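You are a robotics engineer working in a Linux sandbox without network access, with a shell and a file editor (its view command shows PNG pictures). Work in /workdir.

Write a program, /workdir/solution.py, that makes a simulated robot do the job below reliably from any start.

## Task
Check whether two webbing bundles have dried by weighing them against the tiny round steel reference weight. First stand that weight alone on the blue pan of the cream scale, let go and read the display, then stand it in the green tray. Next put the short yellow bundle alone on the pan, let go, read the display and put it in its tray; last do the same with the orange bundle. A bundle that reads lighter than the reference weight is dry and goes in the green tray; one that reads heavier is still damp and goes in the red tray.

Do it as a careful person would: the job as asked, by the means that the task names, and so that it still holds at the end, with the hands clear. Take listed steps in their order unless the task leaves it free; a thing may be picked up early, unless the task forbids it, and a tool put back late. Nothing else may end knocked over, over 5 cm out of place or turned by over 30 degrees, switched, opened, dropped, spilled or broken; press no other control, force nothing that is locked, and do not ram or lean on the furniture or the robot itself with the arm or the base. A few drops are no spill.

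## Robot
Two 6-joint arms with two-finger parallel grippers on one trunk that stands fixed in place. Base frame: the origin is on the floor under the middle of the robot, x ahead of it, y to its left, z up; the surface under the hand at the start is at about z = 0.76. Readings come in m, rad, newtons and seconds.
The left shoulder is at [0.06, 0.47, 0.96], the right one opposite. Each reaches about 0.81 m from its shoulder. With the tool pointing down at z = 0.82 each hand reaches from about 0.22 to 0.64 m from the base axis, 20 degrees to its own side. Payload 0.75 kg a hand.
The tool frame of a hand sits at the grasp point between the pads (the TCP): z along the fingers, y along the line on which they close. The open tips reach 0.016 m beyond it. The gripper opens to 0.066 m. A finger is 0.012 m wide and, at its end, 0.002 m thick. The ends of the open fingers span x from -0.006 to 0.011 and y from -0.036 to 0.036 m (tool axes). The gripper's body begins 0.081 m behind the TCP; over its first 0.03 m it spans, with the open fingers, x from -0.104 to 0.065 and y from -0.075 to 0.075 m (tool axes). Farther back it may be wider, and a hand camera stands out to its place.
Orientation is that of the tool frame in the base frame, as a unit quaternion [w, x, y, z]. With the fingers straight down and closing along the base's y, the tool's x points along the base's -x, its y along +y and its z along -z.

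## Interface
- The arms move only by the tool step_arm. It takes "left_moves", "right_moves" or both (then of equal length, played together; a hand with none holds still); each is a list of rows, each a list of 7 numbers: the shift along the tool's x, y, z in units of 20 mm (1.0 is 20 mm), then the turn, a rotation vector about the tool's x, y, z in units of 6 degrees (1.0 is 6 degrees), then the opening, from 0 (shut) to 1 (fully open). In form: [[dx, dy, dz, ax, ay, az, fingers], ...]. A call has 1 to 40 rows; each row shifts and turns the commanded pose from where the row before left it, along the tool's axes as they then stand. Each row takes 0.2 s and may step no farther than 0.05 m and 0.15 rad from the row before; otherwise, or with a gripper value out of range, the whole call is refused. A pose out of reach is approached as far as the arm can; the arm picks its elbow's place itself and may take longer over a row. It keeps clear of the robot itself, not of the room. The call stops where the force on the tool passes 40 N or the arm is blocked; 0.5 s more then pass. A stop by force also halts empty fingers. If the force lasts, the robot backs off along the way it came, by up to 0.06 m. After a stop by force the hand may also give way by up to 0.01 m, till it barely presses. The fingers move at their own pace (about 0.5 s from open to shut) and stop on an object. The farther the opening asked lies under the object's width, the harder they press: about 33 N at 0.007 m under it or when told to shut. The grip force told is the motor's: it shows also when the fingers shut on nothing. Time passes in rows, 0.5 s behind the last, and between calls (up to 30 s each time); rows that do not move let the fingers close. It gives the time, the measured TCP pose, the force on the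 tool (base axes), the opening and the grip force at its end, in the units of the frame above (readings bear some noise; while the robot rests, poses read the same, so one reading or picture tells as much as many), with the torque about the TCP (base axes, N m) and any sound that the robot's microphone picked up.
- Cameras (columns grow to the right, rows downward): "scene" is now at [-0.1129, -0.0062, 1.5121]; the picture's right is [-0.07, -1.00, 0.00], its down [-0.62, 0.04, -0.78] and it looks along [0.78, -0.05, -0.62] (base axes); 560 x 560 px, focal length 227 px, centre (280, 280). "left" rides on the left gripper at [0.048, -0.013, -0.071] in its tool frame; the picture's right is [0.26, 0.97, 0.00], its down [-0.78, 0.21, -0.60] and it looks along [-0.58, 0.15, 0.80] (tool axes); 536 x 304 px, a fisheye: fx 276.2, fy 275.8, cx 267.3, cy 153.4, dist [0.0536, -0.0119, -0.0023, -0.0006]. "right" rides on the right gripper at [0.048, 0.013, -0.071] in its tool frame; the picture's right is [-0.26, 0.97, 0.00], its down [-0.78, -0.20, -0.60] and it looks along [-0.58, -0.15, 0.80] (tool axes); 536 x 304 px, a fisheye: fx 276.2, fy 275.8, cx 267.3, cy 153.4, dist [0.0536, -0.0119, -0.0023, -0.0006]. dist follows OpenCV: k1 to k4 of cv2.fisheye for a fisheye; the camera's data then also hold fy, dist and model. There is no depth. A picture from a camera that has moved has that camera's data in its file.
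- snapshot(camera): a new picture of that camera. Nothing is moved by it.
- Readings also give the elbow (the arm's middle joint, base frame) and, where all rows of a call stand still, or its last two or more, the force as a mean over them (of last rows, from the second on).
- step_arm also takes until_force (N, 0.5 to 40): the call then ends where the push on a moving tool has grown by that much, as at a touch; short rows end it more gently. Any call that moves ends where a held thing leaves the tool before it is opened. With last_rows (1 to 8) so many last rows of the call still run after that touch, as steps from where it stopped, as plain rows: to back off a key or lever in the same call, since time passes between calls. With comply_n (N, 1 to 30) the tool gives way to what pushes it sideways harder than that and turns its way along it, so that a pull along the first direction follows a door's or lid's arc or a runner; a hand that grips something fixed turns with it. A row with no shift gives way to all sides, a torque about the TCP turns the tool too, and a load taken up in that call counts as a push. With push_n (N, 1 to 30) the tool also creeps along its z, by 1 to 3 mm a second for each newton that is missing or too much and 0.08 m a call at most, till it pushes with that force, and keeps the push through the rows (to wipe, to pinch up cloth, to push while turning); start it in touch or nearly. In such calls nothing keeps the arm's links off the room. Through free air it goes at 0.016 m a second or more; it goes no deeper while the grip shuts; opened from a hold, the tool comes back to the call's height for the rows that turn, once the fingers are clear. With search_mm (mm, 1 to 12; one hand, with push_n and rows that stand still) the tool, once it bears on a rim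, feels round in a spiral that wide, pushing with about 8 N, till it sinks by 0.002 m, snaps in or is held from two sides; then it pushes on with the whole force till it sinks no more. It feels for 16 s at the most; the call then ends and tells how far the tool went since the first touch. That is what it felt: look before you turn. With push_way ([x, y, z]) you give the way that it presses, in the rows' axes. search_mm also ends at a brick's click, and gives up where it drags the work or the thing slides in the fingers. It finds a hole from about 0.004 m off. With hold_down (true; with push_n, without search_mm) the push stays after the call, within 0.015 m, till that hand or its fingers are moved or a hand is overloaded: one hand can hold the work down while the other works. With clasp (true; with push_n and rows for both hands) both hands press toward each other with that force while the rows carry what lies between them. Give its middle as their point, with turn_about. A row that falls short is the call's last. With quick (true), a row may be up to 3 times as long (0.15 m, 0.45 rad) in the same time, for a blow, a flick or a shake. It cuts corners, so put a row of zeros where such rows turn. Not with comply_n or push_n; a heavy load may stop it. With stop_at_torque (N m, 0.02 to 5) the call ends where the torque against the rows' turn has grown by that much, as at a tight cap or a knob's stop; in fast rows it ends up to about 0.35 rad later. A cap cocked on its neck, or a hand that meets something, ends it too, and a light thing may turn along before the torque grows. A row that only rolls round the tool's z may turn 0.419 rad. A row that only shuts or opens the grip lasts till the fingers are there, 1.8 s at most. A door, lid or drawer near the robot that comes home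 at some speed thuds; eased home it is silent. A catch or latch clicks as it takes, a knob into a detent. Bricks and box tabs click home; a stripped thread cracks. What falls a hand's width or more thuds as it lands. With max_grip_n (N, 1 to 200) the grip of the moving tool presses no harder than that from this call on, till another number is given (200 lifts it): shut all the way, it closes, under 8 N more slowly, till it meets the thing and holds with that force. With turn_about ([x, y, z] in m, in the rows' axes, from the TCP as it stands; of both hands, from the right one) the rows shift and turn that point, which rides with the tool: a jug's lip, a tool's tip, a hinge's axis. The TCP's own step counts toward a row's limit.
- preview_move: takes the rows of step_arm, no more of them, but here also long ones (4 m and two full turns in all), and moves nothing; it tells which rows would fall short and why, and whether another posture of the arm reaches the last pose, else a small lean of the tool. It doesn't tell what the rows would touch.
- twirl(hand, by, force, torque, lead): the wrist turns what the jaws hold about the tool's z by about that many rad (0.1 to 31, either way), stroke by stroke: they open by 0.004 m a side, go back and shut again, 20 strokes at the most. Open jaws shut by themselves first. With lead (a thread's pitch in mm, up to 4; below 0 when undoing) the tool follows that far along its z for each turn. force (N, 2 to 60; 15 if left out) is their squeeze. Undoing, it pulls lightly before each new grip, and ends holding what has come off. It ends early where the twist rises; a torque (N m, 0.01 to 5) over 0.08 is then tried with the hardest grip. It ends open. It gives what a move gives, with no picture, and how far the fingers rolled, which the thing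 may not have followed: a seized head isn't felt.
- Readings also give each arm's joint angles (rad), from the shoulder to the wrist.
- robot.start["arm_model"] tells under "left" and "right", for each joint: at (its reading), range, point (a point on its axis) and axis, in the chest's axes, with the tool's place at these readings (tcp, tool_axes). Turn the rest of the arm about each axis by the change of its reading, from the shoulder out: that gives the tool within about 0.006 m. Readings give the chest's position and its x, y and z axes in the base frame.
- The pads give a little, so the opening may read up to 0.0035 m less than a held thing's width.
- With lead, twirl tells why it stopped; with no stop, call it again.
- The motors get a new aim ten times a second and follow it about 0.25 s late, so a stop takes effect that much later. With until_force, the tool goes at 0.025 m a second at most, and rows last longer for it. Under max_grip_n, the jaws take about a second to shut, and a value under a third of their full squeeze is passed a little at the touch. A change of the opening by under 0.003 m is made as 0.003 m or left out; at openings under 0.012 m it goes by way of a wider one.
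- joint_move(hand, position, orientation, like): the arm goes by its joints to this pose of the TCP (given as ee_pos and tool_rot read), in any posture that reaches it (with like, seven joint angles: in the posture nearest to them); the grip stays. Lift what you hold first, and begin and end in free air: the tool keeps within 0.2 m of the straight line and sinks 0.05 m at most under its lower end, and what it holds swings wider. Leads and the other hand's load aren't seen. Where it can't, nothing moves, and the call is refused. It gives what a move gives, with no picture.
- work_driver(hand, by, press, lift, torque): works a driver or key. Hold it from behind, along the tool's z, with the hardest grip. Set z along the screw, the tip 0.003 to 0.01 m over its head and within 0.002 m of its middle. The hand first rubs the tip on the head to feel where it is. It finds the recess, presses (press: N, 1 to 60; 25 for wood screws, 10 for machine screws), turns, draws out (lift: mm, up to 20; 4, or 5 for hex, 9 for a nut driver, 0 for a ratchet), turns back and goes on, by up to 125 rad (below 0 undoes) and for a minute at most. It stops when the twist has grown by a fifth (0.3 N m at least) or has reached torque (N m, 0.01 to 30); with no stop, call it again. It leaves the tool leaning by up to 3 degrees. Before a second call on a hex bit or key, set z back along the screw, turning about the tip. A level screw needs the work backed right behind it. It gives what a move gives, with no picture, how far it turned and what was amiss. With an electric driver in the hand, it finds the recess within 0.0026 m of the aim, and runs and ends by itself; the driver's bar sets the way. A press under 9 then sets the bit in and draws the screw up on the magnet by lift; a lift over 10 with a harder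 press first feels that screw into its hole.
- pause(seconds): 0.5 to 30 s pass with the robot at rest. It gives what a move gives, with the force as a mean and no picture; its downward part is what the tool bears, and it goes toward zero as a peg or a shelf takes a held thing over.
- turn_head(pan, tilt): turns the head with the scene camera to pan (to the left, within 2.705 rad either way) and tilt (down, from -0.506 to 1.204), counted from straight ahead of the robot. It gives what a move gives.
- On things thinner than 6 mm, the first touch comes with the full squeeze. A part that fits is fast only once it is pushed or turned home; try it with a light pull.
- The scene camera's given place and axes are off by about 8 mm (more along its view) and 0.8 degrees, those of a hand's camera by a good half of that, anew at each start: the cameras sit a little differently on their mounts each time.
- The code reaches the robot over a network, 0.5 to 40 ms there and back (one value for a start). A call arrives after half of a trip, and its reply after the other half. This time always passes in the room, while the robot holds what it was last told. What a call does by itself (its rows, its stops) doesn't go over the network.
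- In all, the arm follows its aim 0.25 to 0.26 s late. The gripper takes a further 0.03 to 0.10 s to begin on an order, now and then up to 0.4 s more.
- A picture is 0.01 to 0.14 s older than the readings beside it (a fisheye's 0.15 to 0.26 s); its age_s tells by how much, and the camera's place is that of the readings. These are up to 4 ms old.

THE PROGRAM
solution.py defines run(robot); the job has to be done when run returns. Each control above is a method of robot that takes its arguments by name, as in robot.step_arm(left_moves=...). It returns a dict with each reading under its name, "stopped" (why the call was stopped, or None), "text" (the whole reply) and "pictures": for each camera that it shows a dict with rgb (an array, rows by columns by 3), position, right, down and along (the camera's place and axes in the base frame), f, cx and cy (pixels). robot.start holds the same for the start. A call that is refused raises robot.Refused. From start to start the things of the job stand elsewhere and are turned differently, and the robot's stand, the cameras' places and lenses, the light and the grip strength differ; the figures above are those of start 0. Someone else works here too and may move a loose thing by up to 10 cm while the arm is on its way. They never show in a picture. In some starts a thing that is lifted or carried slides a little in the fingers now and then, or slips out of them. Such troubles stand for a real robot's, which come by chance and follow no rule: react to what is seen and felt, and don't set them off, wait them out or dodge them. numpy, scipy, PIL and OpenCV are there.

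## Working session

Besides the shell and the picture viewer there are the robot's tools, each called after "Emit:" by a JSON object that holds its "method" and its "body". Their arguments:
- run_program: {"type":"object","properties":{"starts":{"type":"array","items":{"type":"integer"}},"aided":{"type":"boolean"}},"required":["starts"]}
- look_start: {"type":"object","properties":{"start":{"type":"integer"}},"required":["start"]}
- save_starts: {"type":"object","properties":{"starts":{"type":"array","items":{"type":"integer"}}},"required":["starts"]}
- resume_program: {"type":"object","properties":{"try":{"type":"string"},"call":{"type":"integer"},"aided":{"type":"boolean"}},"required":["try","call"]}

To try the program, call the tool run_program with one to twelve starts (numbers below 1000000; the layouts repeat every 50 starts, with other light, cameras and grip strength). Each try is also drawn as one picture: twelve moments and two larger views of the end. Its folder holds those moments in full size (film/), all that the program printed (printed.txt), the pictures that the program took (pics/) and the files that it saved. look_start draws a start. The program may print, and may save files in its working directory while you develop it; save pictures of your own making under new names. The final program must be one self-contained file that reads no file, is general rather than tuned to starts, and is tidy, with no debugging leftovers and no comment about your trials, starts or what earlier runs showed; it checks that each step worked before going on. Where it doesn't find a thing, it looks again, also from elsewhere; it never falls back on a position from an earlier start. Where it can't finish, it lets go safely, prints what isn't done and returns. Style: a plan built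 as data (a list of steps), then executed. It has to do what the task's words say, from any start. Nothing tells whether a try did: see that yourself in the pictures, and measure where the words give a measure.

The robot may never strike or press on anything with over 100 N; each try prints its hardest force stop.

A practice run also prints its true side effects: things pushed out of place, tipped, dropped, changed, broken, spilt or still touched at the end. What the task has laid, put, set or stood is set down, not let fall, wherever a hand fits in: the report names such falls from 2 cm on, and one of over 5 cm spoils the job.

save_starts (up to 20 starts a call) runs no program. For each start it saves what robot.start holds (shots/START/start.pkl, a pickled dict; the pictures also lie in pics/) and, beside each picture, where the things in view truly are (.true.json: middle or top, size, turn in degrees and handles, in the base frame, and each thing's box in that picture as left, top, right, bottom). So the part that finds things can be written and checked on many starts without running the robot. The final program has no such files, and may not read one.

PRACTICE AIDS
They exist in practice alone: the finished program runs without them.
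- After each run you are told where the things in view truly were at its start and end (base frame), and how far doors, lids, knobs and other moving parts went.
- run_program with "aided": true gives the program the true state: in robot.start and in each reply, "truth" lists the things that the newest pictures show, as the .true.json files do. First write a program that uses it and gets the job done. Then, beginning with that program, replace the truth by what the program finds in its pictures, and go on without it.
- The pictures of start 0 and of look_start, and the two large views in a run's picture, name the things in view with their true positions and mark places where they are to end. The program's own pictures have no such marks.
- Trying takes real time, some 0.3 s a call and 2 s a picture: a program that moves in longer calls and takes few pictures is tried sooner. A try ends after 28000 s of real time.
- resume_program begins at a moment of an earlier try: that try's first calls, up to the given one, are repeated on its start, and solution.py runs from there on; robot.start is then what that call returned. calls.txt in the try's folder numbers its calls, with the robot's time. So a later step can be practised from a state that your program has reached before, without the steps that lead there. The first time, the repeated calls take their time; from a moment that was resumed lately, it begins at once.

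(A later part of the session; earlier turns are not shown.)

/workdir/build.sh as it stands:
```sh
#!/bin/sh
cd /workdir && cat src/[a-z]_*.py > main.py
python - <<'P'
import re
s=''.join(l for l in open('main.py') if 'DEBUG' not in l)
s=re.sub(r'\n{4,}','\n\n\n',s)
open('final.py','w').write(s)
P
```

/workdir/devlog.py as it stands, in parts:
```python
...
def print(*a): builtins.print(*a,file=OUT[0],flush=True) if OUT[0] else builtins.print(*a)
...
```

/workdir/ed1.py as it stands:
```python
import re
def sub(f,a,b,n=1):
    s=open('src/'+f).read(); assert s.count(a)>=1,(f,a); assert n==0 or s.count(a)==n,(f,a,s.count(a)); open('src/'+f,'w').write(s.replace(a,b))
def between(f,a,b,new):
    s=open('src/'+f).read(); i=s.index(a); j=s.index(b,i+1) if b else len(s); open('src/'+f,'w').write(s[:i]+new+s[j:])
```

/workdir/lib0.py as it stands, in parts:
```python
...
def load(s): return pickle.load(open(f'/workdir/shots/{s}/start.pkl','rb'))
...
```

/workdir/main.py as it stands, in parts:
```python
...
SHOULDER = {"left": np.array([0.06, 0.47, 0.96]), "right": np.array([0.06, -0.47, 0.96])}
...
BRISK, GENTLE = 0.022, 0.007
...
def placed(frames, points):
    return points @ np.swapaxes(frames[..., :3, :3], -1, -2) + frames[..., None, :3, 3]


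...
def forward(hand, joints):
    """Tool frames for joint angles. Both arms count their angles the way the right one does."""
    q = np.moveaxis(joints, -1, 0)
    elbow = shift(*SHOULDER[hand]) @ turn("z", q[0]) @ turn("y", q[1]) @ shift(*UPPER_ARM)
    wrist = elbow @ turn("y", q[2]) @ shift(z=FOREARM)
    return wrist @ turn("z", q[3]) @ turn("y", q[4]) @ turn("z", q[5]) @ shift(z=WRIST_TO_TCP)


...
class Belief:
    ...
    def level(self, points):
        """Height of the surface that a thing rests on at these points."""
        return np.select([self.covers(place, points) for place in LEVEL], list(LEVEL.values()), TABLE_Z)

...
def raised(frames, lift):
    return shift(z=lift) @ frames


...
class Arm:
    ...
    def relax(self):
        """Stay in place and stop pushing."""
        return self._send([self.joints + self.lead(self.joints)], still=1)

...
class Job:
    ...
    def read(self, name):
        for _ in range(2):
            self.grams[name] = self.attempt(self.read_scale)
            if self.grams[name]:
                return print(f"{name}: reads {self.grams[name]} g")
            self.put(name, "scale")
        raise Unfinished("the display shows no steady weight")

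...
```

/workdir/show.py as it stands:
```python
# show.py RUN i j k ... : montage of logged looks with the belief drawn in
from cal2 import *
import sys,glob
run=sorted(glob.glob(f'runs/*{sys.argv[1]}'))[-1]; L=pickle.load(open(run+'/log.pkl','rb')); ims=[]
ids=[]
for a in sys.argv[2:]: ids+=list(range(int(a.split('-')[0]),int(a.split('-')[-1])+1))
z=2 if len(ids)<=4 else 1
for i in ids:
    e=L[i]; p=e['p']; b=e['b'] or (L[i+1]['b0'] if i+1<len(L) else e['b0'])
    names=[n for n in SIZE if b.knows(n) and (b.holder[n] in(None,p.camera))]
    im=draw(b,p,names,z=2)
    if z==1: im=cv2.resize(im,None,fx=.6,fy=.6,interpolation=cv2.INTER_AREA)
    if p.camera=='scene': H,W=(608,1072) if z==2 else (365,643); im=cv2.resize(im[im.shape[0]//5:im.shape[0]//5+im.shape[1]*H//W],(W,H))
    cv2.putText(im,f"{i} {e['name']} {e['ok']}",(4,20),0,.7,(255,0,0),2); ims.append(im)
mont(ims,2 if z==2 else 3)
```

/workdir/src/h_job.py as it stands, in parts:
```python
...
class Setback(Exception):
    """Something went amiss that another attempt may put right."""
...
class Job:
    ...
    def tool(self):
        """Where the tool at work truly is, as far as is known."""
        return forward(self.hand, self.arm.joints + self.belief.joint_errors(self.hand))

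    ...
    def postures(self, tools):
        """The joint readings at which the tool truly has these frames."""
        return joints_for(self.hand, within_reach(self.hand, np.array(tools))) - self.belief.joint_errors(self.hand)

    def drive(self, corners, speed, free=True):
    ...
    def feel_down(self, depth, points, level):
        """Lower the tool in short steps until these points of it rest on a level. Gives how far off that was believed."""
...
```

Emit:
{"method": "run_program", "body": {"starts": [19,21,22,23,24,25,26,29,31,32,34,35], "aided": true}}

```text
start 19: the program ran to its end; ended at 424 s after 258 calls; force stops 0; side effects: none; picture: runs/023_start19/film.png
truly, at the start (base frame, m): check weight middle [0.368, -0.549, 0.78], turned 40.0 degrees; counting scale pan top [0.58, -0.007, 0.864], turned -90.0 degrees; green pass tray top [0.45, -0.33, 0.764], turned 90.0 degrees; webbing bundle middle [0.478, -0.542, 0.772], turned 87.0 degrees; webbing bundle middle [0.338, 0.263, 0.775], turned -75.0 degrees; red reject tray top [0.52, 0.28, 0.764], turned 90.0 degrees; counting scale tare button middle [0.383, -0.097, 0.829], slid to -0.0 (shut 0.0, open 0.004); counting scale middle [0.525, -0.007, 0.812], turned -90.0 degrees; reject tray middle [0.52, 0.28, 0.79], turned 90.0 degrees; pass tray middle [0.45, -0.33, 0.79], turned 90.0 degrees
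truly, at the end (base frame, m): check weight middle [0.44, -0.252, 0.784], turned 78.0 degrees; counting scale pan top [0.58, -0.007, 0.864], turned -90.0 degrees; green pass tray top [0.455, -0.327, 0.764], turned 90.0 degrees; webbing bundle middle [0.466, -0.368, 0.776], turned -29.0 degrees; webbing bundle middle [0.55, 0.274, 0.779], turned -92.0 degrees; red reject tray top [0.52, 0.28, 0.764], turned 90.0 degrees; pass tray middle [0.455, -0.327, 0.79], turned 90.0 degrees; reject tray middle [0.52, 0.28, 0.79], turned 90.0 degrees; counting scale tare button middle [0.383, -0.097, 0.829], slid to -0.0 (shut 0.0, open 0.004)
truly, parts that move: counting scale tare button slides from 0 (shut) to 4 (open) mm: -0 at the start, -0 to -0 on the way, -0 at the end
weight: set down, scale
weight: reads 100 g
weight: set down, green
yellow: set down, scale
yellow: reads 72 g
yellow: set down, green
orange: set down, scale
orange: reads 160 g
orange: set down, red
Done: weight in the green tray, yellow in the green tray, orange in the red tray
calls 258 pictures 74 time 424.5

start 21: the program ran to its end; ended at 452 s after 263 calls; force stops 0; side effects: none; picture: runs/023_start21/film.png
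truly, at the start (base frame, m): check weight middle [0.352, -0.394, 0.78], turned -86.0 degrees; counting scale pan top [0.58, 0.092, 0.864], turned -90.0 degrees; green pass tray top [0.45, -0.23, 0.764], turned 90.0 degrees; webbing bundle middle [0.471, -0.445, 0.772], turned -146.0 degrees; webbing bundle middle [0.35, 0.37, 0.775], turned 90.0 degrees; red reject tray top [0.52, 0.38, 0.764], turned 90.0 degrees; counting scale tare button middle [0.383, 0.002, 0.829], slid to -0.0 (shut 0.0, open 0.004); pass tray middle [0.45, -0.23, 0.79], turned 90.0 degrees; counting scale middle [0.525, 0.092, 0.812], turned -90.0 degrees; webbing bundle middle [0.679, -0.23, 0.864], turned 92.0 degrees
truly, at the end (base frame, m): check weight middle [0.499, -0.289, 0.784], turned 142.0 degrees; counting scale pan top [0.58, 0.093, 0.864], turned -90.0 degrees; green pass tray top [0.451, -0.229, 0.764], turned 90.0 degrees; webbing bundle middle [0.42, -0.211, 0.776], turned -77.0 degrees; webbing bundle middle [0.536, 0.382, 0.779], turned 90.0 degrees; red reject tray top [0.52, 0.38, 0.764], turned 90.0 degrees; reject tray middle [0.52, 0.38, 0.79], turned 90.0 degrees; pass tray middle [0.451, -0.229, 0.79], turned 90.0 degrees; webbing bundle middle [0.649, -0.535, 0.864], turned 88.0 degrees
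truly, parts that move: counting scale tare button slides from 0 (shut) to 4 (open) mm: -0 at the start, -0 to -0 on the way, -0 at the end
weight: set down, scale
weight: reads 100 g
weight: set down, green
yellow: set down, scale
yellow: reads 72 g
yellow: set down, green
orange: set down, scale
orange: reads 160 g
orange: set down, red
Done: weight in the green tray, yellow in the green tray, orange in the red tray
calls 263 pictures 74 time 451.6

start 22: the program ran to its end; ended at 420 s after 265 calls; force stops 0; side effects: none; picture: runs/023_start22/film.png
truly, at the start (base frame, m): check weight middle [0.33, -0.468, 0.78], turned 38.0 degrees; counting scale pan top [0.58, 0.042, 0.864], turned -90.0 degrees; green pass tray top [0.45, -0.28, 0.764], turned 90.0 degrees; webbing bundle middle [0.475, -0.455, 0.772], turned 170.0 degrees; webbing bundle middle [0.325, 0.315, 0.775], turned -83.0 degrees; red reject tray top [0.52, 0.33, 0.764], turned 90.0 degrees; counting scale tare button middle [0.383, -0.048, 0.829], slid to -0.0 (shut 0.0, open 0.004); pass tray middle [0.45, -0.28, 0.79], turned 90.0 degrees; counting scale middle [0.525, 0.042, 0.812], turned -90.0 degrees; webbing bundle middle [0.679, -0.28, 0.864], turned 92.0 degrees
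truly, at the end (base frame, m): check weight middle [0.431, -0.201, 0.784], turned 50.0 degrees; counting scale pan top [0.58, 0.043, 0.864], turned -90.0 degrees; green pass tray top [0.453, -0.279, 0.764], turned 90.0 degrees; webbing bundle middle [0.466, -0.265, 0.776], turned -136.0 degrees; webbing bundle middle [0.535, 0.324, 0.779], turned -91.0 degrees; red reject tray top [0.521, 0.33, 0.764], turned 90.0 degrees; pass tray middle [0.453, -0.279, 0.79], turned 90.0 degrees; reject tray middle [0.521, 0.33, 0.79], turned 90.0 degrees
truly, parts that move: counting scale tare button slides from 0 (shut) to 4 (open) mm: -0 at the start, -0 to -0 on the way, -0 at the end
weight: set down, scale
weight: reads 100 g
weight: set down, green
yellow: set down, scale
yellow: reads 72 g
yellow: set down, green
orange: set down, scale
orange: reads 160 g
orange: set down, red
Done: weight in the green tray, yellow in the green tray, orange in the red tray
calls 265 pictures 73 time 420.2

start 23: the program ran to its end; ended at 452 s after 265 calls; force stops 0; side effects: none; picture: runs/023_start23/film.png
truly, at the start (base frame, m): check weight middle [0.333, -0.492, 0.78], turned 160.0 degrees; counting scale pan top [0.58, 0.042, 0.864], turned -90.0 degrees; green pass tray top [0.45, -0.28, 0.764], turned 90.0 degrees; webbing bundle middle [0.475, -0.455, 0.772], turned 170.0 degrees; webbing bundle middle [0.35, 0.32, 0.775], turned 90.0 degrees; red reject tray top [0.52, 0.33, 0.764], turned 90.0 degrees; counting scale tare button middle [0.383, -0.048, 0.829], slid to -0.0 (shut 0.0, open 0.004); counting scale middle [0.525, 0.042, 0.812], turned -90.0 degrees; pass tray middle [0.45, -0.28, 0.79], turned 90.0 degrees
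truly, at the end (base frame, m): check weight middle [0.441, -0.203, 0.784], turned 173.0 degrees; counting scale pan top [0.58, 0.043, 0.864], turned -90.0 degrees; green pass tray top [0.452, -0.28, 0.764], turned 90.0 degrees; webbing bundle middle [0.463, -0.308, 0.776], turned 135.0 degrees; webbing bundle middle [0.536, 0.319, 0.779], turned -92.0 degrees; red reject tray top [0.52, 0.33, 0.764], turned 90.0 degrees; pass tray middle [0.452, -0.28, 0.79], turned 90.0 degrees; reject tray middle [0.52, 0.33, 0.79], turned 90.0 degrees
truly, parts that move: counting scale tare button slides from 0 (shut) to 4 (open) mm: -0 at the start, -0 to -0 on the way, -0 at the end
setback: weight is not seen where it was
weight: set down, scale
weight: reads 100 g
weight: set down, green
yellow: set down, scale
yellow: reads 72 g
yellow: set down, green
orange: set down, scale
orange: reads 160 g
orange: set down, red
Done: weight in the green tray, yellow in the green tray, orange in the red tray
calls 265 pictures 78 time 452.4

start 24: the program ran to its end; ended at 499 s after 299 calls; force stops 0; side effects: none; picture: runs/023_start24/film.png
truly, at the start (base frame, m): check weight middle [0.335, -0.399, 0.78], turned -174.0 degrees; counting scale pan top [0.58, 0.092, 0.864], turned -90.0 degrees; green pass tray top [0.45, -0.23, 0.764], turned 90.0 degrees; webbing bundle middle [0.475, -0.405, 0.772], turned 170.0 degrees; webbing bundle middle [0.344, 0.411, 0.775], turned -98.0 degrees; red reject tray top [0.52, 0.38, 0.764], turned 90.0 degrees; counting scale tare button middle [0.383, 0.002, 0.829], slid to -0.0 (shut 0.0, open 0.004); counting scale middle [0.525, 0.092, 0.812], turned -90.0 degrees; pass tray middle [0.45, -0.23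, 0.79], turned 90.0 degrees; reject tray middle [0.52, 0.38, 0.79], turned 90.0 degrees; webbing bundle middle [0.679, -0.23, 0.864], turned 92.0 degrees
truly, at the end (base frame, m): check weight middle [0.414, -0.164, 0.784], turned -159.0 degrees; counting scale pan top [0.58, 0.093, 0.864], turned -90.0 degrees; green pass tray top [0.453, -0.228, 0.764], turned 90.0 degrees; webbing bundle middle [0.484, -0.198, 0.776], turned -123.0 degrees; webbing bundle middle [0.536, 0.375, 0.779], turned 89.0 degrees; red reject tray top [0.521, 0.38, 0.764], turned 90.0 degrees; pass tray middle [0.453, -0.228, 0.79], turned 90.0 degrees; reject tray middle [0.521, 0.38, 0.79], turned 90.0 degrees; block weight middle [0.39, -0.75, 0.81], turned 90.0 degrees; webbing bundle middle [0.649, -0.535, 0.864], turned 88.0 degrees
truly, parts that move: counting scale tare button slides from 0 (shut) to 4 (open) mm: -0 at the start, -0 to -0 on the way, -0 at the end
weight: set down, scale
weight: reads 100 g
weight: set down, green
yellow: set down, scale
yellow: reads 72 g
yellow: set down, green
orange: set down, scale
orange: reads 160 g
orange: set down, red
Done: weight in the green tray, yellow in the green tray, orange in the red tray
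calls 299 pictures 82 time 498.6

start 25: the program ran to its end; ended at 430 s after 263 calls; force stops 0; side effects: none; picture: runs/023_start25/film.png
truly, at the start (base frame, m): check weight middle [0.353, -0.477, 0.78], turned 106.0 degrees; counting scale pan top [0.58, 0.043, 0.864], turned -90.0 degrees; green pass tray top [0.45, -0.28, 0.764], turned 90.0 degrees; webbing bundle middle [0.475, -0.455, 0.772], turned 170.0 degrees; webbing bundle middle [0.35, 0.32, 0.775], turned 90.0 degrees; red reject tray top [0.52, 0.33, 0.764], turned 90.0 degrees; counting scale tare button middle [0.383, -0.047, 0.829], slid to -0.0 (shut 0.0, open 0.004); counting scale middle [0.525, 0.043, 0.812], turned -90.0 degrees; pass tray middle [0.45, -0.28, 0.79], turned 90.0 degrees; reject tray middle [0.52, 0.33, 0.79], turned 90.0 degrees
truly, at the end (base frame, m): check weight middle [0.456, -0.203, 0.784], turned 122.0 degrees; counting scale pan top [0.58, 0.043, 0.864], turned -90.0 degrees; green pass tray top [0.453, -0.279, 0.764], turned 90.0 degrees; webbing bundle middle [0.466, -0.305, 0.776], turned 135.0 degrees; webbing bundle middle [0.547, 0.319, 0.779], turned -90.0 degrees; red reject tray top [0.521, 0.33, 0.764], turned 90.0 degrees; pass tray middle [0.453, -0.279, 0.79], turned 90.0 degrees; reject tray middle [0.521, 0.33, 0.79], turned 90.0 degrees
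truly, parts that move: counting scale tare button slides from 0 (shut) to 4 (open) mm: -0 at the start, -0 to -0 on the way, -0 at the end
weight: set down, scale
weight: reads 100 g
weight: set down, green
yellow: set down, scale
yellow: reads 72 g
yellow: set down, green
orange: set down, scale
orange: reads 160 g
orange: set down, red
Done: weight in the green tray, yellow in the green tray, orange in the red tray
calls 263 pictures 76 time 430.2

start 26: the program ran to its end; ended at 421 s after 251 calls; force stops 0; side effects: none; picture: runs/023_start26/film.png
truly, at the start (base frame, m): check weight middle [0.379, -0.487, 0.78], turned -160.0 degrees; counting scale pan top [0.58, 0.042, 0.864], turned -90.0 degrees; green pass tray top [0.45, -0.28, 0.764], turned 90.0 degrees; webbing bundle middle [0.475, -0.5, 0.772], turned -113.0 degrees; webbing bundle middle [0.32, 0.326, 0.775], turned -90.0 degrees; red reject tray top [0.52, 0.33, 0.764], turned 90.0 degrees; counting scale tare button middle [0.383, -0.048, 0.829], slid to -0.0 (shut 0.0, open 0.004); pass tray middle [0.45, -0.28, 0.79], turned 90.0 degrees; webbing bundle middle [0.679, -0.28, 0.864], turned 92.0 degrees; counting scale middle [0.525, 0.042, 0.812], turned -90.0 degrees; webbing bundle middle [0.679, -0.28, 0.784], turned 90.0 degrees; webbing bundle middle [0.649, -0.585, 0.864], turned 88.0 degrees
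truly, at the end (base frame, m): check weight middle [0.432, -0.21, 0.784], turned -130.0 degrees; counting scale pan top [0.58, 0.043, 0.864], turned -90.0 degrees; green pass tray top [0.453, -0.278, 0.764], turned 90.0 degrees; webbing bundle middle [0.486, -0.257, 0.776], turned -105.0 degrees; webbing bundle middle [0.534, 0.326, 0.779], turned -91.0 degrees; red reject tray top [0.521, 0.329, 0.764], turned 90.0 degrees; pass tray middle [0.453, -0.278, 0.79], turned 90.0 degrees; reject tray middle [0.521, 0.329, 0.79], turned 90.0 degrees
truly, parts that move: counting scale tare button slides from 0 (shut) to 4 (open) mm: -0 at the start, -0 to -0 on the way, -0 at the end
weight: set down, scale
weight: reads 100 g
weight: set down, green
yellow: set down, scale
yellow: reads 72 g
yellow: set down, green
orange: set down, scale
orange: reads 160 g
orange: set down, red
Done: weight in the green tray, yellow in the green tray, orange in the red tray
calls 251 pictures 73 time 421.1

start 29: the program ran to its end; ended at 426 s after 259 calls; force stops 0; side effects: none; picture: runs/023_start29/film.png
truly, at the start (base frame, m): check weight middle [0.34, -0.494, 0.78], turned -164.0 degrees; counting scale pan top [0.58, -0.008, 0.864], turned -90.0 degrees; green pass tray top [0.45, -0.33, 0.764], turned 90.0 degrees; webbing bundle middle [0.462, -0.548, 0.772], turned 150.0 degrees; webbing bundle middle [0.32, 0.284, 0.775], turned -90.0 degrees; red reject tray top [0.52, 0.28, 0.764], turned 90.0 degrees; counting scale tare button middle [0.383, -0.098, 0.829], slid to -0.0 (shut 0.0, open 0.004); pass tray middle [0.45, -0.33, 0.79], turned 90.0 degrees; counting scale middle [0.525, -0.008, 0.812], turned -90.0 degrees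; webbing bundle middle [0.679, -0.33, 0.864], turned 92.0 degrees; webbing bundle middle [0.679, -0.33, 0.784], turned 90.0 degrees; webbing bundle middle [0.649, -0.635, 0.864], turned 88.0 degrees; reject tray middle [0.52, 0.28, 0.79], turned 90.0 degrees; webbing bundle middle [0.79, -0.33, 0.864], turned 91.0 degrees; webbing bundle middle [0.649, -0.635, 0.784], turned 92.0 degrees
truly, at the end (base frame, m): check weight middle [0.455, -0.251, 0.784], turned -117.0 degrees; counting scale pan top [0.58, -0.007, 0.864], turned -90.0 degrees; green pass tray top [0.451, -0.329, 0.764], turned 90.0 degrees; webbing bundle middle [0.452, -0.361, 0.776], turned 150.0 degrees; webbing bundle middle [0.546, 0.278, 0.779], turned -90.0 degrees; red reject tray top [0.521, 0.28, 0.764], turned 90.0 degrees; pass tray middle [0.451, -0.329, 0.79], turned 90.0 degrees; reject tray middle [0.521, 0.28, 0.79], turned 90.0 degrees; counting scale tare button middle [0.383, -0.097, 0.829], slid to -0.0 (shut 0.0, open 0.004)
truly, parts that move: counting scale tare button slides from 0 (shut) to 4 (open) mm: -0 at the start, -0 to -0 on the way, -0 at the end
weight: set down, scale
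weight: reads 100 g
weight: set down, green
yellow: set down, scale
yellow: reads 72 g
yellow: set down, green
orange: set down, scale
orange: reads 160 g
orange: set down, red
Done: weight in the green tray, yellow in the green tray, orange in the red tray
calls 259 pictures 75 time 425.8

start 31: the program ran to its end; ended at 450 s after 269 calls; force stops 0; side effects: none; picture: runs/023_start31/film.png
truly, at the start (base frame, m): check weight middle [0.312, -0.448, 0.78], turned -170.0 degrees; counting scale pan top [0.58, 0.042, 0.864], turned -90.0 degrees; green pass tray top [0.45, -0.28, 0.764], turned 90.0 degrees; webbing bundle middle [0.423, -0.496, 0.772], turned 137.0 degrees; webbing bundle middle [0.32, 0.328, 0.775], turned 94.0 degrees; red reject tray top [0.52, 0.33, 0.764], turned 90.0 degrees; counting scale tare button middle [0.383, -0.048, 0.829], slid to -0.0 (shut 0.0, open 0.004); pass tray middle [0.45, -0.28, 0.79], turned 90.0 degrees; counting scale middle [0.525, 0.042, 0.812], turned -90.0 degrees; webbing bundle middle [0.679, -0.28, 0.864], turned 92.0 degrees; reject tray middle [0.52, 0.33, 0.79], turned 90.0 degrees
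truly, at the end (base frame, m): check weight middle [0.428, -0.202, 0.784], turned -139.0 degrees; counting scale pan top [0.58, 0.043, 0.864], turned -90.0 degrees; green pass tray top [0.453, -0.277, 0.764], turned 90.0 degrees; webbing bundle middle [0.467, -0.261, 0.776], turned 43.0 degrees; webbing bundle middle [0.535, 0.324, 0.779], turned 89.0 degrees; red reject tray top [0.522, 0.329, 0.764], turned 90.0 degrees; pass tray middle [0.453, -0.277, 0.79], turned 90.0 degrees; reject tray middle [0.522, 0.329, 0.79], turned 90.0 degrees
truly, parts that move: counting scale tare button slides from 0 (shut) to 4 (open) mm: -0 at the start, -0 to -0 on the way, -0 at the end
weight: set down, scale
weight: reads 100 g
weight: set down, green
yellow: set down, scale
yellow: reads 72 g
yellow: set down, green
orange: set down, scale
orange: reads 160 g
orange: set down, red
Done: weight in the green tray, yellow in the green tray, orange in the red tray
calls 269 pictures 77 time 450.3

start 32: the program ran to its end; ended at 494 s after 292 calls; force stops 0; side effects: none; picture: runs/023_start32/film.png
truly, at the start (base frame, m): check weight middle [0.351, -0.496, 0.78], turned 59.0 degrees; counting scale pan top [0.58, 0.042, 0.864], turned -90.0 degrees; green pass tray top [0.45, -0.28, 0.764], turned 90.0 degrees; webbing bundle middle [0.479, -0.495, 0.772], turned 114.0 degrees; webbing bundle middle [0.35, 0.32, 0.775], turned 90.0 degrees; red reject tray top [0.52, 0.33, 0.764], turned 90.0 degrees; counting scale tare button middle [0.383, -0.048, 0.829], slid to -0.0 (shut 0.0, open 0.004); pass tray middle [0.45, -0.28, 0.79], turned 90.0 degrees; counting scale middle [0.525, 0.042, 0.812], turned -90.0 degrees; webbing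 bundle middle [0.679, -0.28, 0.864], turned 92.0 degrees; webbing bundle middle [0.679, -0.28, 0.784], turned 90.0 degrees
truly, at the end (base frame, m): check weight middle [0.441, -0.204, 0.784], turned 82.0 degrees; counting scale pan top [0.58, 0.043, 0.864], turned -90.0 degrees; green pass tray top [0.452, -0.278, 0.764], turned 90.0 degrees; webbing bundle middle [0.481, -0.261, 0.776], turned -121.0 degrees; webbing bundle middle [0.541, 0.32, 0.779], turned -90.0 degrees; red reject tray top [0.521, 0.33, 0.764], turned 90.0 degrees; pass tray middle [0.452, -0.278, 0.79], turned 90.0 degrees; reject tray middle [0.521, 0.33, 0.79], turned 90.0 degrees
truly, parts that move: counting scale tare button slides from 0 (shut) to 4 (open) mm: -0 at the start, -0 to -0 on the way, -0 at the end
weight: set down, scale
weight: reads 100 g
weight: set down, green
yellow: set down, scale
yellow: reads 72 g
setback: yellow has shifted in the fingers on its way down
yellow: set down, green
orange: set down, scale
orange: reads 160 g
orange: set down, red
Done: weight in the green tray, yellow in the green tray, orange in the red tray
calls 292 pictures 85 time 494.0

start 34: the program ran to its end; ended at 423 s after 258 calls; force stops 0; side effects: none; picture: runs/023_start34/film.png
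truly, at the start (base frame, m): check weight middle [0.311, -0.482, 0.78], turned -135.0 degrees; counting scale pan top [0.58, 0.042, 0.864], turned -90.0 degrees; green pass tray top [0.45, -0.28, 0.764], turned 90.0 degrees; webbing bundle middle [0.464, -0.479, 0.772], turned -175.0 degrees; webbing bundle middle [0.355, 0.336, 0.775], turned -84.0 degrees; red reject tray top [0.52, 0.33, 0.764], turned 90.0 degrees; counting scale tare button middle [0.383, -0.048, 0.829], slid to -0.0 (shut 0.0, open 0.004); counting scale middle [0.525, 0.042, 0.812], turned -90.0 degrees; pass tray middle [0.45, -0.28, 0.79], turned 90.0 degrees; reject tray middle [0.52, 0.33, 0.79], turned 90.0 degrees; webbing bundle middle [0.679, -0.28, 0.864], turned 92.0 degrees; webbing bundle middle [0.679, -0.28, 0.784], turned 90.0 degrees
truly, at the end (base frame, m): check weight middle [0.442, -0.211, 0.784], turned -151.0 degrees; counting scale pan top [0.58, 0.043, 0.864], turned -90.0 degrees; green pass tray top [0.454, -0.277, 0.764], turned 90.0 degrees; webbing bundle middle [0.481, -0.265, 0.776], turned -122.0 degrees; webbing bundle middle [0.548, 0.328, 0.779], turned -91.0 degrees; red reject tray top [0.521, 0.33, 0.764], turned 90.0 degrees; pass tray middle [0.454, -0.277, 0.79], turned 90.0 degrees; reject tray middle [0.521, 0.33, 0.79], turned 90.0 degrees
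truly, parts that move: counting scale tare button slides from 0 (shut) to 4 (open) mm: -0 at the start, -0 to -0 on the way, -0 at the end
weight: set down, scale
weight: reads 100 g
weight: set down, green
yellow: set down, scale
yellow: reads 72 g
yellow: set down, green
orange: set down, scale
orange: reads 160 g
orange: set down, red
Done: weight in the green tray, yellow in the green tray, orange in the red tray
calls 258 pictures 75 time 423.1

start 35: the program ran to its end; ended at 506 s after 302 calls; force stops 0; side effects: none; picture: runs/023_start35/film.png
truly, at the start (base frame, m): check weight middle [0.339, -0.396, 0.78], turned 32.0 degrees; counting scale pan top [0.58, 0.092, 0.864], turned -90.0 degrees; green pass tray top [0.45, -0.23, 0.764], turned 90.0 degrees; webbing bundle middle [0.475, -0.405, 0.772], turned 170.0 degrees; webbing bundle middle [0.35, 0.37, 0.775], turned 90.0 degrees; red reject tray top [0.52, 0.38, 0.764], turned 90.0 degrees; counting scale tare button middle [0.383, 0.002, 0.829], slid to -0.0 (shut 0.0, open 0.004); pass tray middle [0.45, -0.23, 0.79], turned 90.0 degrees; counting scale middle [0.525, 0.092, 0.812], turned -90.0 degrees; webbing bundle middle [0.679, -0.23, 0.864], turned 92.0 degrees
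truly, at the end (base frame, m): check weight middle [0.426, -0.153, 0.784], turned 45.0 degrees; counting scale pan top [0.58, 0.093, 0.864], turned -90.0 degrees; green pass tray top [0.456, -0.231, 0.764], turned 90.0 degrees; webbing bundle middle [0.484, -0.199, 0.776], turned -121.0 degrees; webbing bundle middle [0.534, 0.386, 0.779], turned 92.0 degrees; red reject tray top [0.52, 0.38, 0.764], turned 90.0 degrees; reject tray middle [0.52, 0.38, 0.79], turned 90.0 degrees; pass tray middle [0.456, -0.231, 0.79], turned 90.0 degrees
truly, parts that move: counting scale tare button slides from 0 (shut) to 4 (open) mm: -0 at the start, -0 to -0 on the way, -0 at the end
weight: set down, scale
weight: reads 100 g
weight: set down, green
yellow: set down, scale
yellow: reads 72 g
yellow: set down, green
orange: set down, scale
orange: reads 160 g
orange: set down, red
Done: weight in the green tray, yellow in the green tray, orange in the red tray
calls 302 pictures 84 time 505.8
```

```bash
cd /workdir && grep -B9 -A12 "has shifted" runs/023_start32/dev.txt | cut -c1-190; for r in runs/023_*; do echo -n "$r fails: $(grep -c FAIL $r/dev.txt) touch: $(grep 'touch err' $r/dev.txt | awk '{printf "%.0f ",$4}') tilt: $(grep 'let go' $r/dev.txt | awk '{printf "%.0f ",$NF}')"; echo; done
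```

```text
 #149 r move [ 0.552 -0.051  0.892] h-3 t30 r5 err [0.4 -0.7 0.8] rot [0.2 -0.1 0.2] F[3.5 3.3 5.6] op66.0
 #151 r move [ 0.553 -0.051  0.923] h-3 t30 r5 err [-0.1 -0.2 -4.2] rot [0.4 0.2 -0.1] F[-2.7 -3.5 -10.5] op36.2
 #152   look41 yellow FAIL change [-0.0 -0.0 0.0] [-0.0 0.0 0.0] true-err [-6.1 9.5 5.3] z0.897 TILT10/0 -1.8 [('y', 0.016, 0.84, False)] 0.2s
 #153 r trav [ 0.474 -0.267  0.958] h57 t30 r5 err [-1.3 0.9 -1.5] rot [0.2 0.1 -0.2] F[2.9 1.1 5.7] op36.2
 #154   look42 yellow FAIL change [-0.0 -0.0 0.0] [-0.0 0.0 0.0] true-err [2.9 5.6 6.4] z0.931 TILT12/0 -2.6 [('y', 0.016, 0.57, False)] 0.3s
 #155 r trav [ 0.474 -0.266  0.888] h57 t30 r5 err [1.1 -0.3 -0.8] rot [-0.0 -0.2 -0.4] F[3.9 1.9 5.6] op36.2
 #156   look43 yellow FAIL change [-0.0 -0.0 0.0] [-0.0 0.0 0.0] true-err [3.6 6.2 6.3] z0.865 TILT11/0 -1.5 [('y', 0.016, 0.75, False)] 0.3s
 #157 r move [ 0.474 -0.266  0.813] h57 t30 r5 err [1.0 0.6 0.9] rot [-0.1 -0.0 -0.2] F[0.0 -0.5 5.5] op36.2
 #158   look44 yellow FAIL change [-0.0 -0.0 0.0] [-0.0 0.0 0.0] true-err [3.8 6.4 5.3] z0.792 TILT11/0 -1.9 [('y', 0.016, 0.61, False)] 0.3s
>> setback: yellow has shifted in the fingers on its way down
 #159 r move [ 0.475 -0.266  0.893] h57 t30 r5 err [-1.3 -0.3 1.2] rot [0.1 0.1 -0.3] F[0.4 -0.2 -10.0] op36.2
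 #161   look45 yellow FAIL change [-0.0 -0.0 0.0] [-0.0 0.0 0.0] true-err [3.6 5.7 6.4] z0.872 TILT11/0 -1.7 [('y', 0.016, 0.73, False)] 0.2s
 #162 r trav [ 0.556 -0.034  0.948] h12 t30 r5 err [-2.0 -1.4 -2.7] rot [0.1 0.5 0.2] F[-23.0 -21.9 -5.6] op36.2
 #163   look46 yellow FAIL change [-0.0 -0.0 0.0] [-0.0 0.0 0.0] true-err [-2.7 6.4 3.7] z0.925 TILT10/0 -2.3 [('y', 0.016, 0.62, False)] 0.3s
 #164 r move [ 0.556 -0.034  0.928] h12 t30 r5 err [-1.3 0.2 -2.5] rot [-0.0 0.4 0.1] F[5.9 5.0 6.7] op36.2
 #171 touch err 13.6 F[4.9 3.8 -1.4]
 #171 let go [ 0.554 -0.036  0.894] h12 t29 r4 thing [ 0.564 -0.033  0.865] tilt 1.3
 #173 r move [ 0.554 -0.036  0.929] h12 t29 r4 err [0.0 0.3 7.0] rot [-0.4 -0.6 0.0] F[-5.4 -5.3 -9.4] op65.2
 #174   look47 yellow ok change [4.5 -1.6 -13.0] [-0.6 -2.1 2.1] true-err [-4.3 2.9 0.4] z0.876 -1.1 [('y', 0.016, 0.92, True)] 0.2s
 grip yellow right [ 0.553 -0.037  0.892] h13 t30 r5 op66 gap12 off12 C1.8 ('green', (), False)
 #175 r trav [ 0.461 -0.045  0.969] h15 t20 r0 err [1.8 0.6 -5.7] rot [0.2 0.0 -0.1] F[1.7 1.7 -3.3] op65.2
 #176   look48 yellow ok change [2.6 2.0 0.9] [0.6 -0.1 -0.3] true-err [-4.1 3.2 0.4] z0.876 -0.8 [('y', 0.016, 0.92, True)] 0.2s
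runs/023_start19 fails: 1 touch: -6 -0 -1 -7 0 4 1  tilt: 1 0 1 1 1 0 
runs/023_start21 fails: 2 touch: 1 1 -1 6 -0 0 -1 1  tilt: 1 1 1 0 1 0 
runs/023_start22 fails: 0 touch: 0 -0 -1 1 -1 -0 -0 2  tilt: 1 1 0 1 1 1 
runs/023_start23 fails: 2 touch: 4 1 -2 17 1 3 -4  tilt: 0 0 2 1 1 3 
runs/023_start24 fails: 1 touch: -2 -1 -3 -2 -0 -0 1 7 3  tilt: 1 0 0 0 0 0 0 
runs/023_start25 fails: 1 touch: -1 -1 -2 2 1 5 1  tilt: 1 0 0 1 1 1 
runs/023_start26 fails: 0 touch: -2 -4 -2 0 3 1  tilt: 0 1 1 1 0 1 
runs/023_start29 fails: 0 touch: -1 1 -2 1 1 5 3  tilt: 0 1 0 0 0 1 
runs/023_start31 fails: 1 touch: -2 -0 -0 -0 -1 1 4 3  tilt: 0 1 0 0 1 0 
runs/023_start32 fails: 6 touch: -4 -0 -6 1 14 -1 4 1  tilt: 1 0 0 1 1 0 1 
runs/023_start34 fails: 0 touch: 1 -3 -2 2 -1 5 2  tilt: 0 1 1 0 0 1 
runs/023_start35 fails: 6 touch: -1 4 -2 -1 -1 -1 -0 -2 1  tilt: 0 0 1 1 0 0 0 
```

```bash
cd /workdir && grep FAIL runs/023_start35/dev.txt runs/023_start21/dev.txt runs/023_start24/dev.txt runs/023_start25/dev.txt runs/023_start19/dev.txt runs/023_start31/dev.txt| cut -c10-190 | sed 's/change \[[^]]*\] \[[^]]*\]//'; grep -B8 -A3 "touch err 1[67]" runs/023_start23/dev.txt | cut -c1-170; python show.py 023_start32 39 41 42 44
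```

```text
start35/dev.txt: #36   look12 weight FAIL  true-err [5.4 1.2 0.1] z0.809  0.0s
start35/dev.txt: #39   look13 weight FAIL  true-err [2.6 4.9 -0.2] z0.933  0.0s
start35/dev.txt: #79   look23 weight FAIL  true-err [0.6 1.8 -0.2] z0.908  0.0s
start35/dev.txt: #81   look24 weight FAIL  true-err [7.5 -0.9 5.4] z0.940  0.1s
start35/dev.txt: #83   look25 weight FAIL  true-err [8.6 0.5 3.6] z0.877  0.1s
start35/dev.txt: #288   look77 orange FAIL  true-err [1.9 3.6 0.4] z0.779 -0.8 [('o', 0.065, 0.5, False), ('o', 0.016, 0.04, False), ('o', 0.016
start21/dev.txt: #79   look24 weight FAIL  true-err [-3.0 0.6 -0.2] z0.878  0.1s
start21/dev.txt: #133   look34 scale FAIL    0.7s
start24/dev.txt: #39   look13 weight FAIL  true-err [6.0 6.6 -3.4] z0.940  0.0s
start25/dev.txt: #59   look16 scale FAIL    0.7s
start19/dev.txt: #38   look13 weight FAIL  true-err [-3.3 3.5 -5.5] z0.944 [(0.02, 0.33)] 0.1s
start31/dev.txt: #136   look35 scale FAIL    0.7s
 #118 r move [ 0.478 -0.462  0.802] h-16 t20 r14 err [-0.5 -0.0 0.1] rot [0.3 0.2 0.1] F[-0.5 -1.3 3.9] op58.0
 #119 r move [ 0.478 -0.462  0.796] h-16 t20 r14 err [-0.2 -1.3 1.0] rot [0.1 0.0 -0.1] F[3.8 -0.6 5.1] op58.0
 #125 touch err -1.7 F[-1.2 -0.5 2.3]
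 #127 r move [ 0.48  -0.463  0.816] h-17 t20 r14 err [-0.6 0.5 0.3] rot [-0.0 0.3 -0.1] F[-2.6 0.3 -10.2] op40.5
 #128   look36 yellow ok change [-6.0 1.8 -1.4] [-1.5 2.1 3.5] true-err [8.5 -2.1 -1.5] z0.803 0.4 [('y', 0.016, 0.95, True)] 0.3s
 #129 r trav [ 0.554 -0.073  0.947] h-9 t18 r12 err [0.8 -0.1 -0.9] rot [0.1 0.3 0.1] F[-25.4 -22.2 -6.8] op40.5
 #130   look37 yellow ok change [-0.1 0.0 -0.0] [0.1 0.1 -0.5] true-err [12.6 -5.5 -1.4] z0.932 -0.1 [('y', 0.016, 0.97, True)] 0.3s
 #131 r move [ 0.554 -0.073  0.927] h-9 t18 r13 err [-0.7 -0.1 -2.8] rot [0.0 0.3 -0.4] F[27.5 22.7 1.5] op40.5
 #137 touch err 17.3 F[5.6 5.5 -1.6]
 #137 let go [ 0.549 -0.077  0.892] h-8 t16 r12 thing [ 0.551 -0.074  0.865] tilt 2.1
 #139 r move [ 0.549 -0.077  0.927] h-8 t16 r12 err [-0.6 -1.3 -1.9] rot [0.2 0.2 0.2] F[-3.2 -2.3 -8.3] op57.4
 #140   look38 yellow ok change [4.8 0.3 -12.1] [0.8 -1.1 -1.0] true-err [7.7 -8.6 0.4] z0.876 -0.8 [('y', 0.016, 0.94, True)] 0.2s
```

View /workdir/v/m.png

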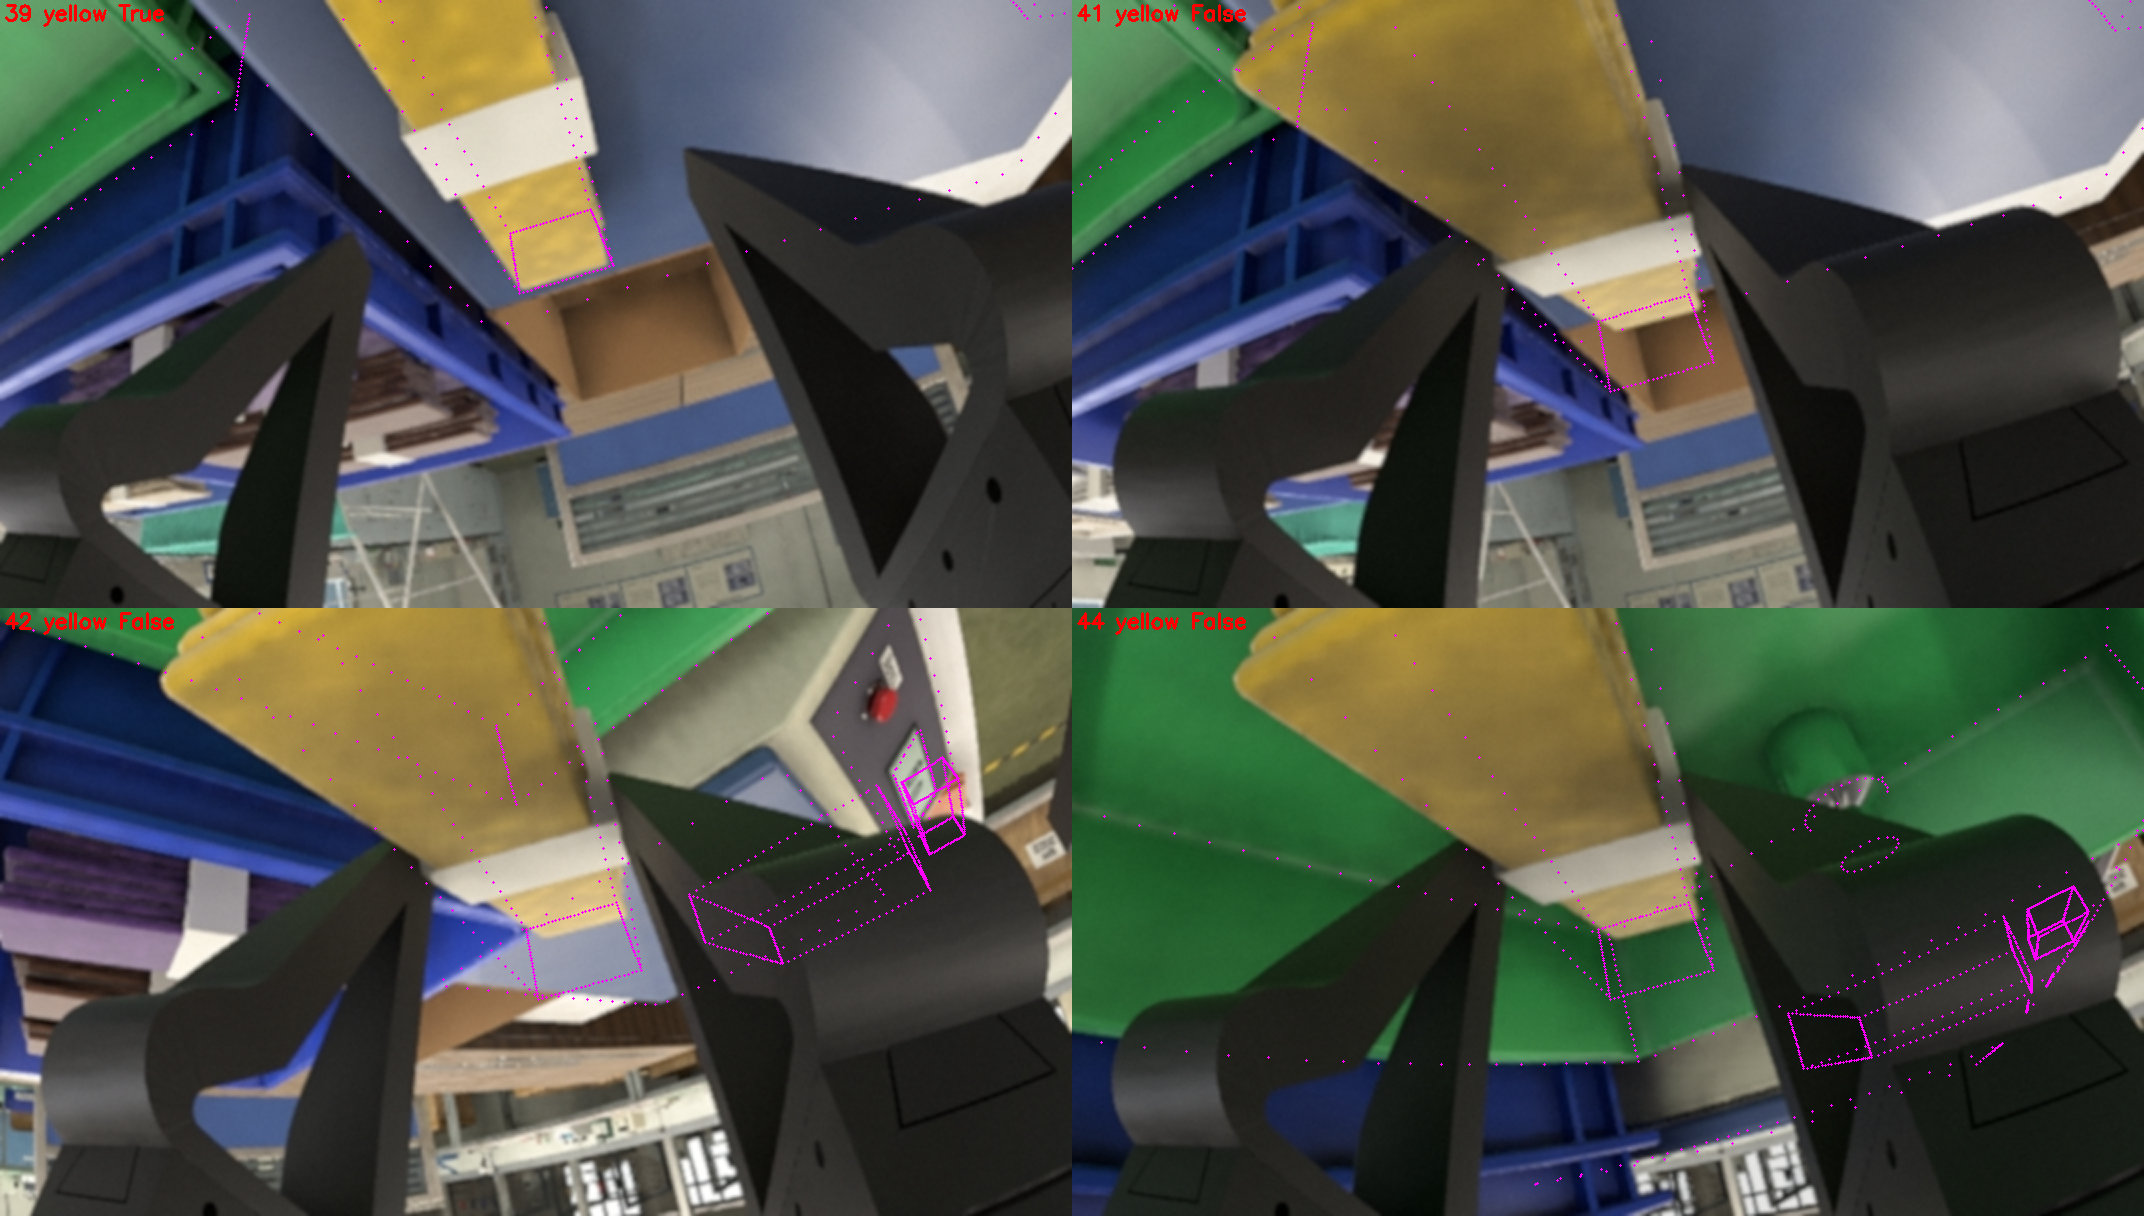

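```bash
cd /workdir && cat > an6.py <<'P'
import pickle,glob,re,sys,numpy as np
from main import *
for run in sorted(sum([glob.glob('runs/'+a) for a in sys.argv[1:]],[])):
    arm,moves=pickle.load(open(run+'/arm.pkl','rb')); M={n:o for n,k,o in moves}; A={a['n']:a for a in arm}
    for m in re.finditer(r'#(\d+) touch err (\S+)',open(run+'/dev.txt').read()):
        n=int(m[1])-1; seq=[]
        while n in A and len(A[n]['corners'])==2 and not A[n]['free'] and abs(forward(A[n]['hand'],A[n]['corners'])[:,2,3]@[1,-1]-.004)<.0012: seq.insert(0,n); n-=1
        h=A[seq[0]]['hand']; z0=M[max(k for k in M if k<seq[0])][h+'_ee_pos'][2]
        lag=[(M[k][h+'_ee_pos'][2]-z0+.004*(i+1))*1e3 for i,k in enumerate(seq)]
        T=forward(h,A[seq[-1]]['joints']); R=np.linalg.norm(T[:3,3]-.2*T[:3,2]-SHOULDER[h])
        if abs(float(m[2]))>5.5 or max(lag[:-2],default=0)>3.5: print(run[5:],m[1],h[0],'err',m[2],'R%.3f'%R,'lag',np.round(lag,1),'Fz',[round(M[k][h+'_contact_force'][2]) for k in seq])
P
python an6.py '020_*' '023_*'
```

```text
020_start10 160 r err -0.3 R0.564 lag [1.1 2.8 3.7 3.4 6.1] Fz [5, 5, 6, 5, 9]
020_start6 201 l err 5.6 R0.543 lag [-1.  -1.  -1.  -0.5 -0.6  2.2  4.5  6.6] Fz [5, 5, 4, 5, 4, 4, 6, 9]
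020_start8 222 l err 10.9 R0.565 lag [-1.4 -1.3 -0.3  2.5  3.2  3.9  7.2] Fz [6, 4, 0, 7, 7, 7, 12]
023_start19 51 r err -6.2 R0.562 lag [-4.4 -3.5 -1.2 -1.3 -2.4 -1.9 -2.9 -1.8 -0.3  3.6  7.3] Fz [5, 4, 5, 4, 6, 4, 2, 6, 9, 12, 14]
023_start19 130 r err -6.7 R0.554 lag [-0.  -0.  -1.  -0.5 -0.2 -0.4 -0.5 -1.7  0.1  0.2  3.7  7.3] Fz [5, 7, 5, 5, 5, 6, 6, 2, 3, 5, 5, 10]
023_start22 129 r err 1.1 R0.572 lag [ 3.8 -0.4  1.2 -0.6 -1.4  0.6  1.4  0.9  4.3  8.3] Fz [4, -2, 4, 4, 4, 6, 4, 5, 14, 15]
023_start23 137 r err 17.3 R0.573 lag [-2.7 -1.   1.9  4.8  5.7] Fz [4, 6, 5, 5, 6]
023_start24 240 l err 6.9 R0.548 lag [-0.4 -0.4  0.1 -0.4 -0.1  3.   4.1  6.9] Fz [4, 5, 4, 5, 5, 6, 6, 7]
023_start32 112 r err -5.6 R0.354 lag [-1.4 -0.9 -1.  -1.8 -1.3  2.5  6.2] Fz [6, 5, 6, 5, 7, 15, 26]
023_start32 171 r err 13.6 R0.575 lag [-2.6 -3.6 -0.7  1.   2.8  5.9] Fz [5, 5, 4, 6, 8, 9]
```

```bash
cd /workdir && python - <<'P'
from ed1 import *
between('h_job.py','    def feel_down(self','    def back_off','''    def feel_down(self, depth, points, level):
        """Lower the tool in short steps until these points of it rest on a level. Gives how far off that was believed.

        A touch shows as the tool staying behind its command; an early one has to show more clearly.
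        """
        start, read = self.tool, self.arm.tool[2, 3]
        steps = self.postures([raised(start, -drop) for drop in np.arange(0, depth, 0.004)])
        for k in range(1, len(steps)):
            self.drive(steps[k - 1:k + 1], GENTLE, free=False)
            early = np.clip(placed(self.tool, points)[:, 2].min() - level - 0.004, 0, 0.006)
            if self.arm.tool[2, 3] - (read - 0.004 * k) > 0.0055 + early:
                self.arm.relax()
                return placed(self.tool, points)[:, 2].min() - level
        raise Setback(f"the {self.hand} hand felt no surface under it")

''')
P
./build.sh; python show.py 023_start35 12 24 77 78
```

```text
(no output)
```

Emit:
{"method": "resume_program", "body": {"try": "runs/012_start27", "call": 88, "aided": true}}

```text
start 27: the program ran to its end; ended at 809 s after 385 calls; force stops 0; side effects: none; picture: runs/024_start27/film.png
truly, at the start (base frame, m): check weight middle [0.312, -0.402, 0.78], turned 177.0 degrees; counting scale pan top [0.58, 0.042, 0.864], turned -90.0 degrees; green pass tray top [0.45, -0.28, 0.764], turned 90.0 degrees; webbing bundle middle [0.475, -0.455, 0.772], turned 170.0 degrees; webbing bundle middle [0.32, 0.379, 0.775], turned -85.0 degrees; red reject tray top [0.52, 0.33, 0.764], turned 90.0 degrees; counting scale tare button middle [0.383, -0.048, 0.829], slid to -0.0 (shut 0.0, open 0.004); counting scale middle [0.525, 0.042, 0.812], turned -90.0 degrees; reject tray middle [0.52, 0.33, 0.79], turned 90.0 degrees; pass tray middle [0.45, -0.28, 0.79], turned 90.0 degrees
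truly, at the end (base frame, m): check weight middle [0.407, -0.216, 0.784], turned -54.0 degrees; counting scale pan top [0.58, 0.042, 0.864], turned -90.0 degrees; green pass tray top [0.451, -0.279, 0.764], turned 90.0 degrees; webbing bundle middle [0.467, -0.262, 0.776], turned -121.0 degrees; webbing bundle middle [0.533, 0.325, 0.779], turned -91.0 degrees; red reject tray top [0.521, 0.33, 0.764], turned 90.0 degrees; pass tray middle [0.451, -0.279, 0.79], turned 90.0 degrees; reject tray middle [0.521, 0.33, 0.79], turned 90.0 degrees
truly, parts that move: counting scale tare button slides from 0 (shut) to 4 (open) mm: -0 at the start, -0 to -0 on the way, -0 at the end
weight: set down, scale
weight: reads 100 g
setback: weight has slipped out of the fingers
setback: weight is not seen where it was
weight: set down, green
setback: yellow has slipped out of the fingers
yellow: set down, scale
yellow: reads 72 g
yellow: set down, green
orange: set down, scale
orange: reads 160 g
orange: set down, red
Done: weight in the green tray, yellow in the green tray, orange in the red tray
calls 383 pictures 109 time 808.6
```

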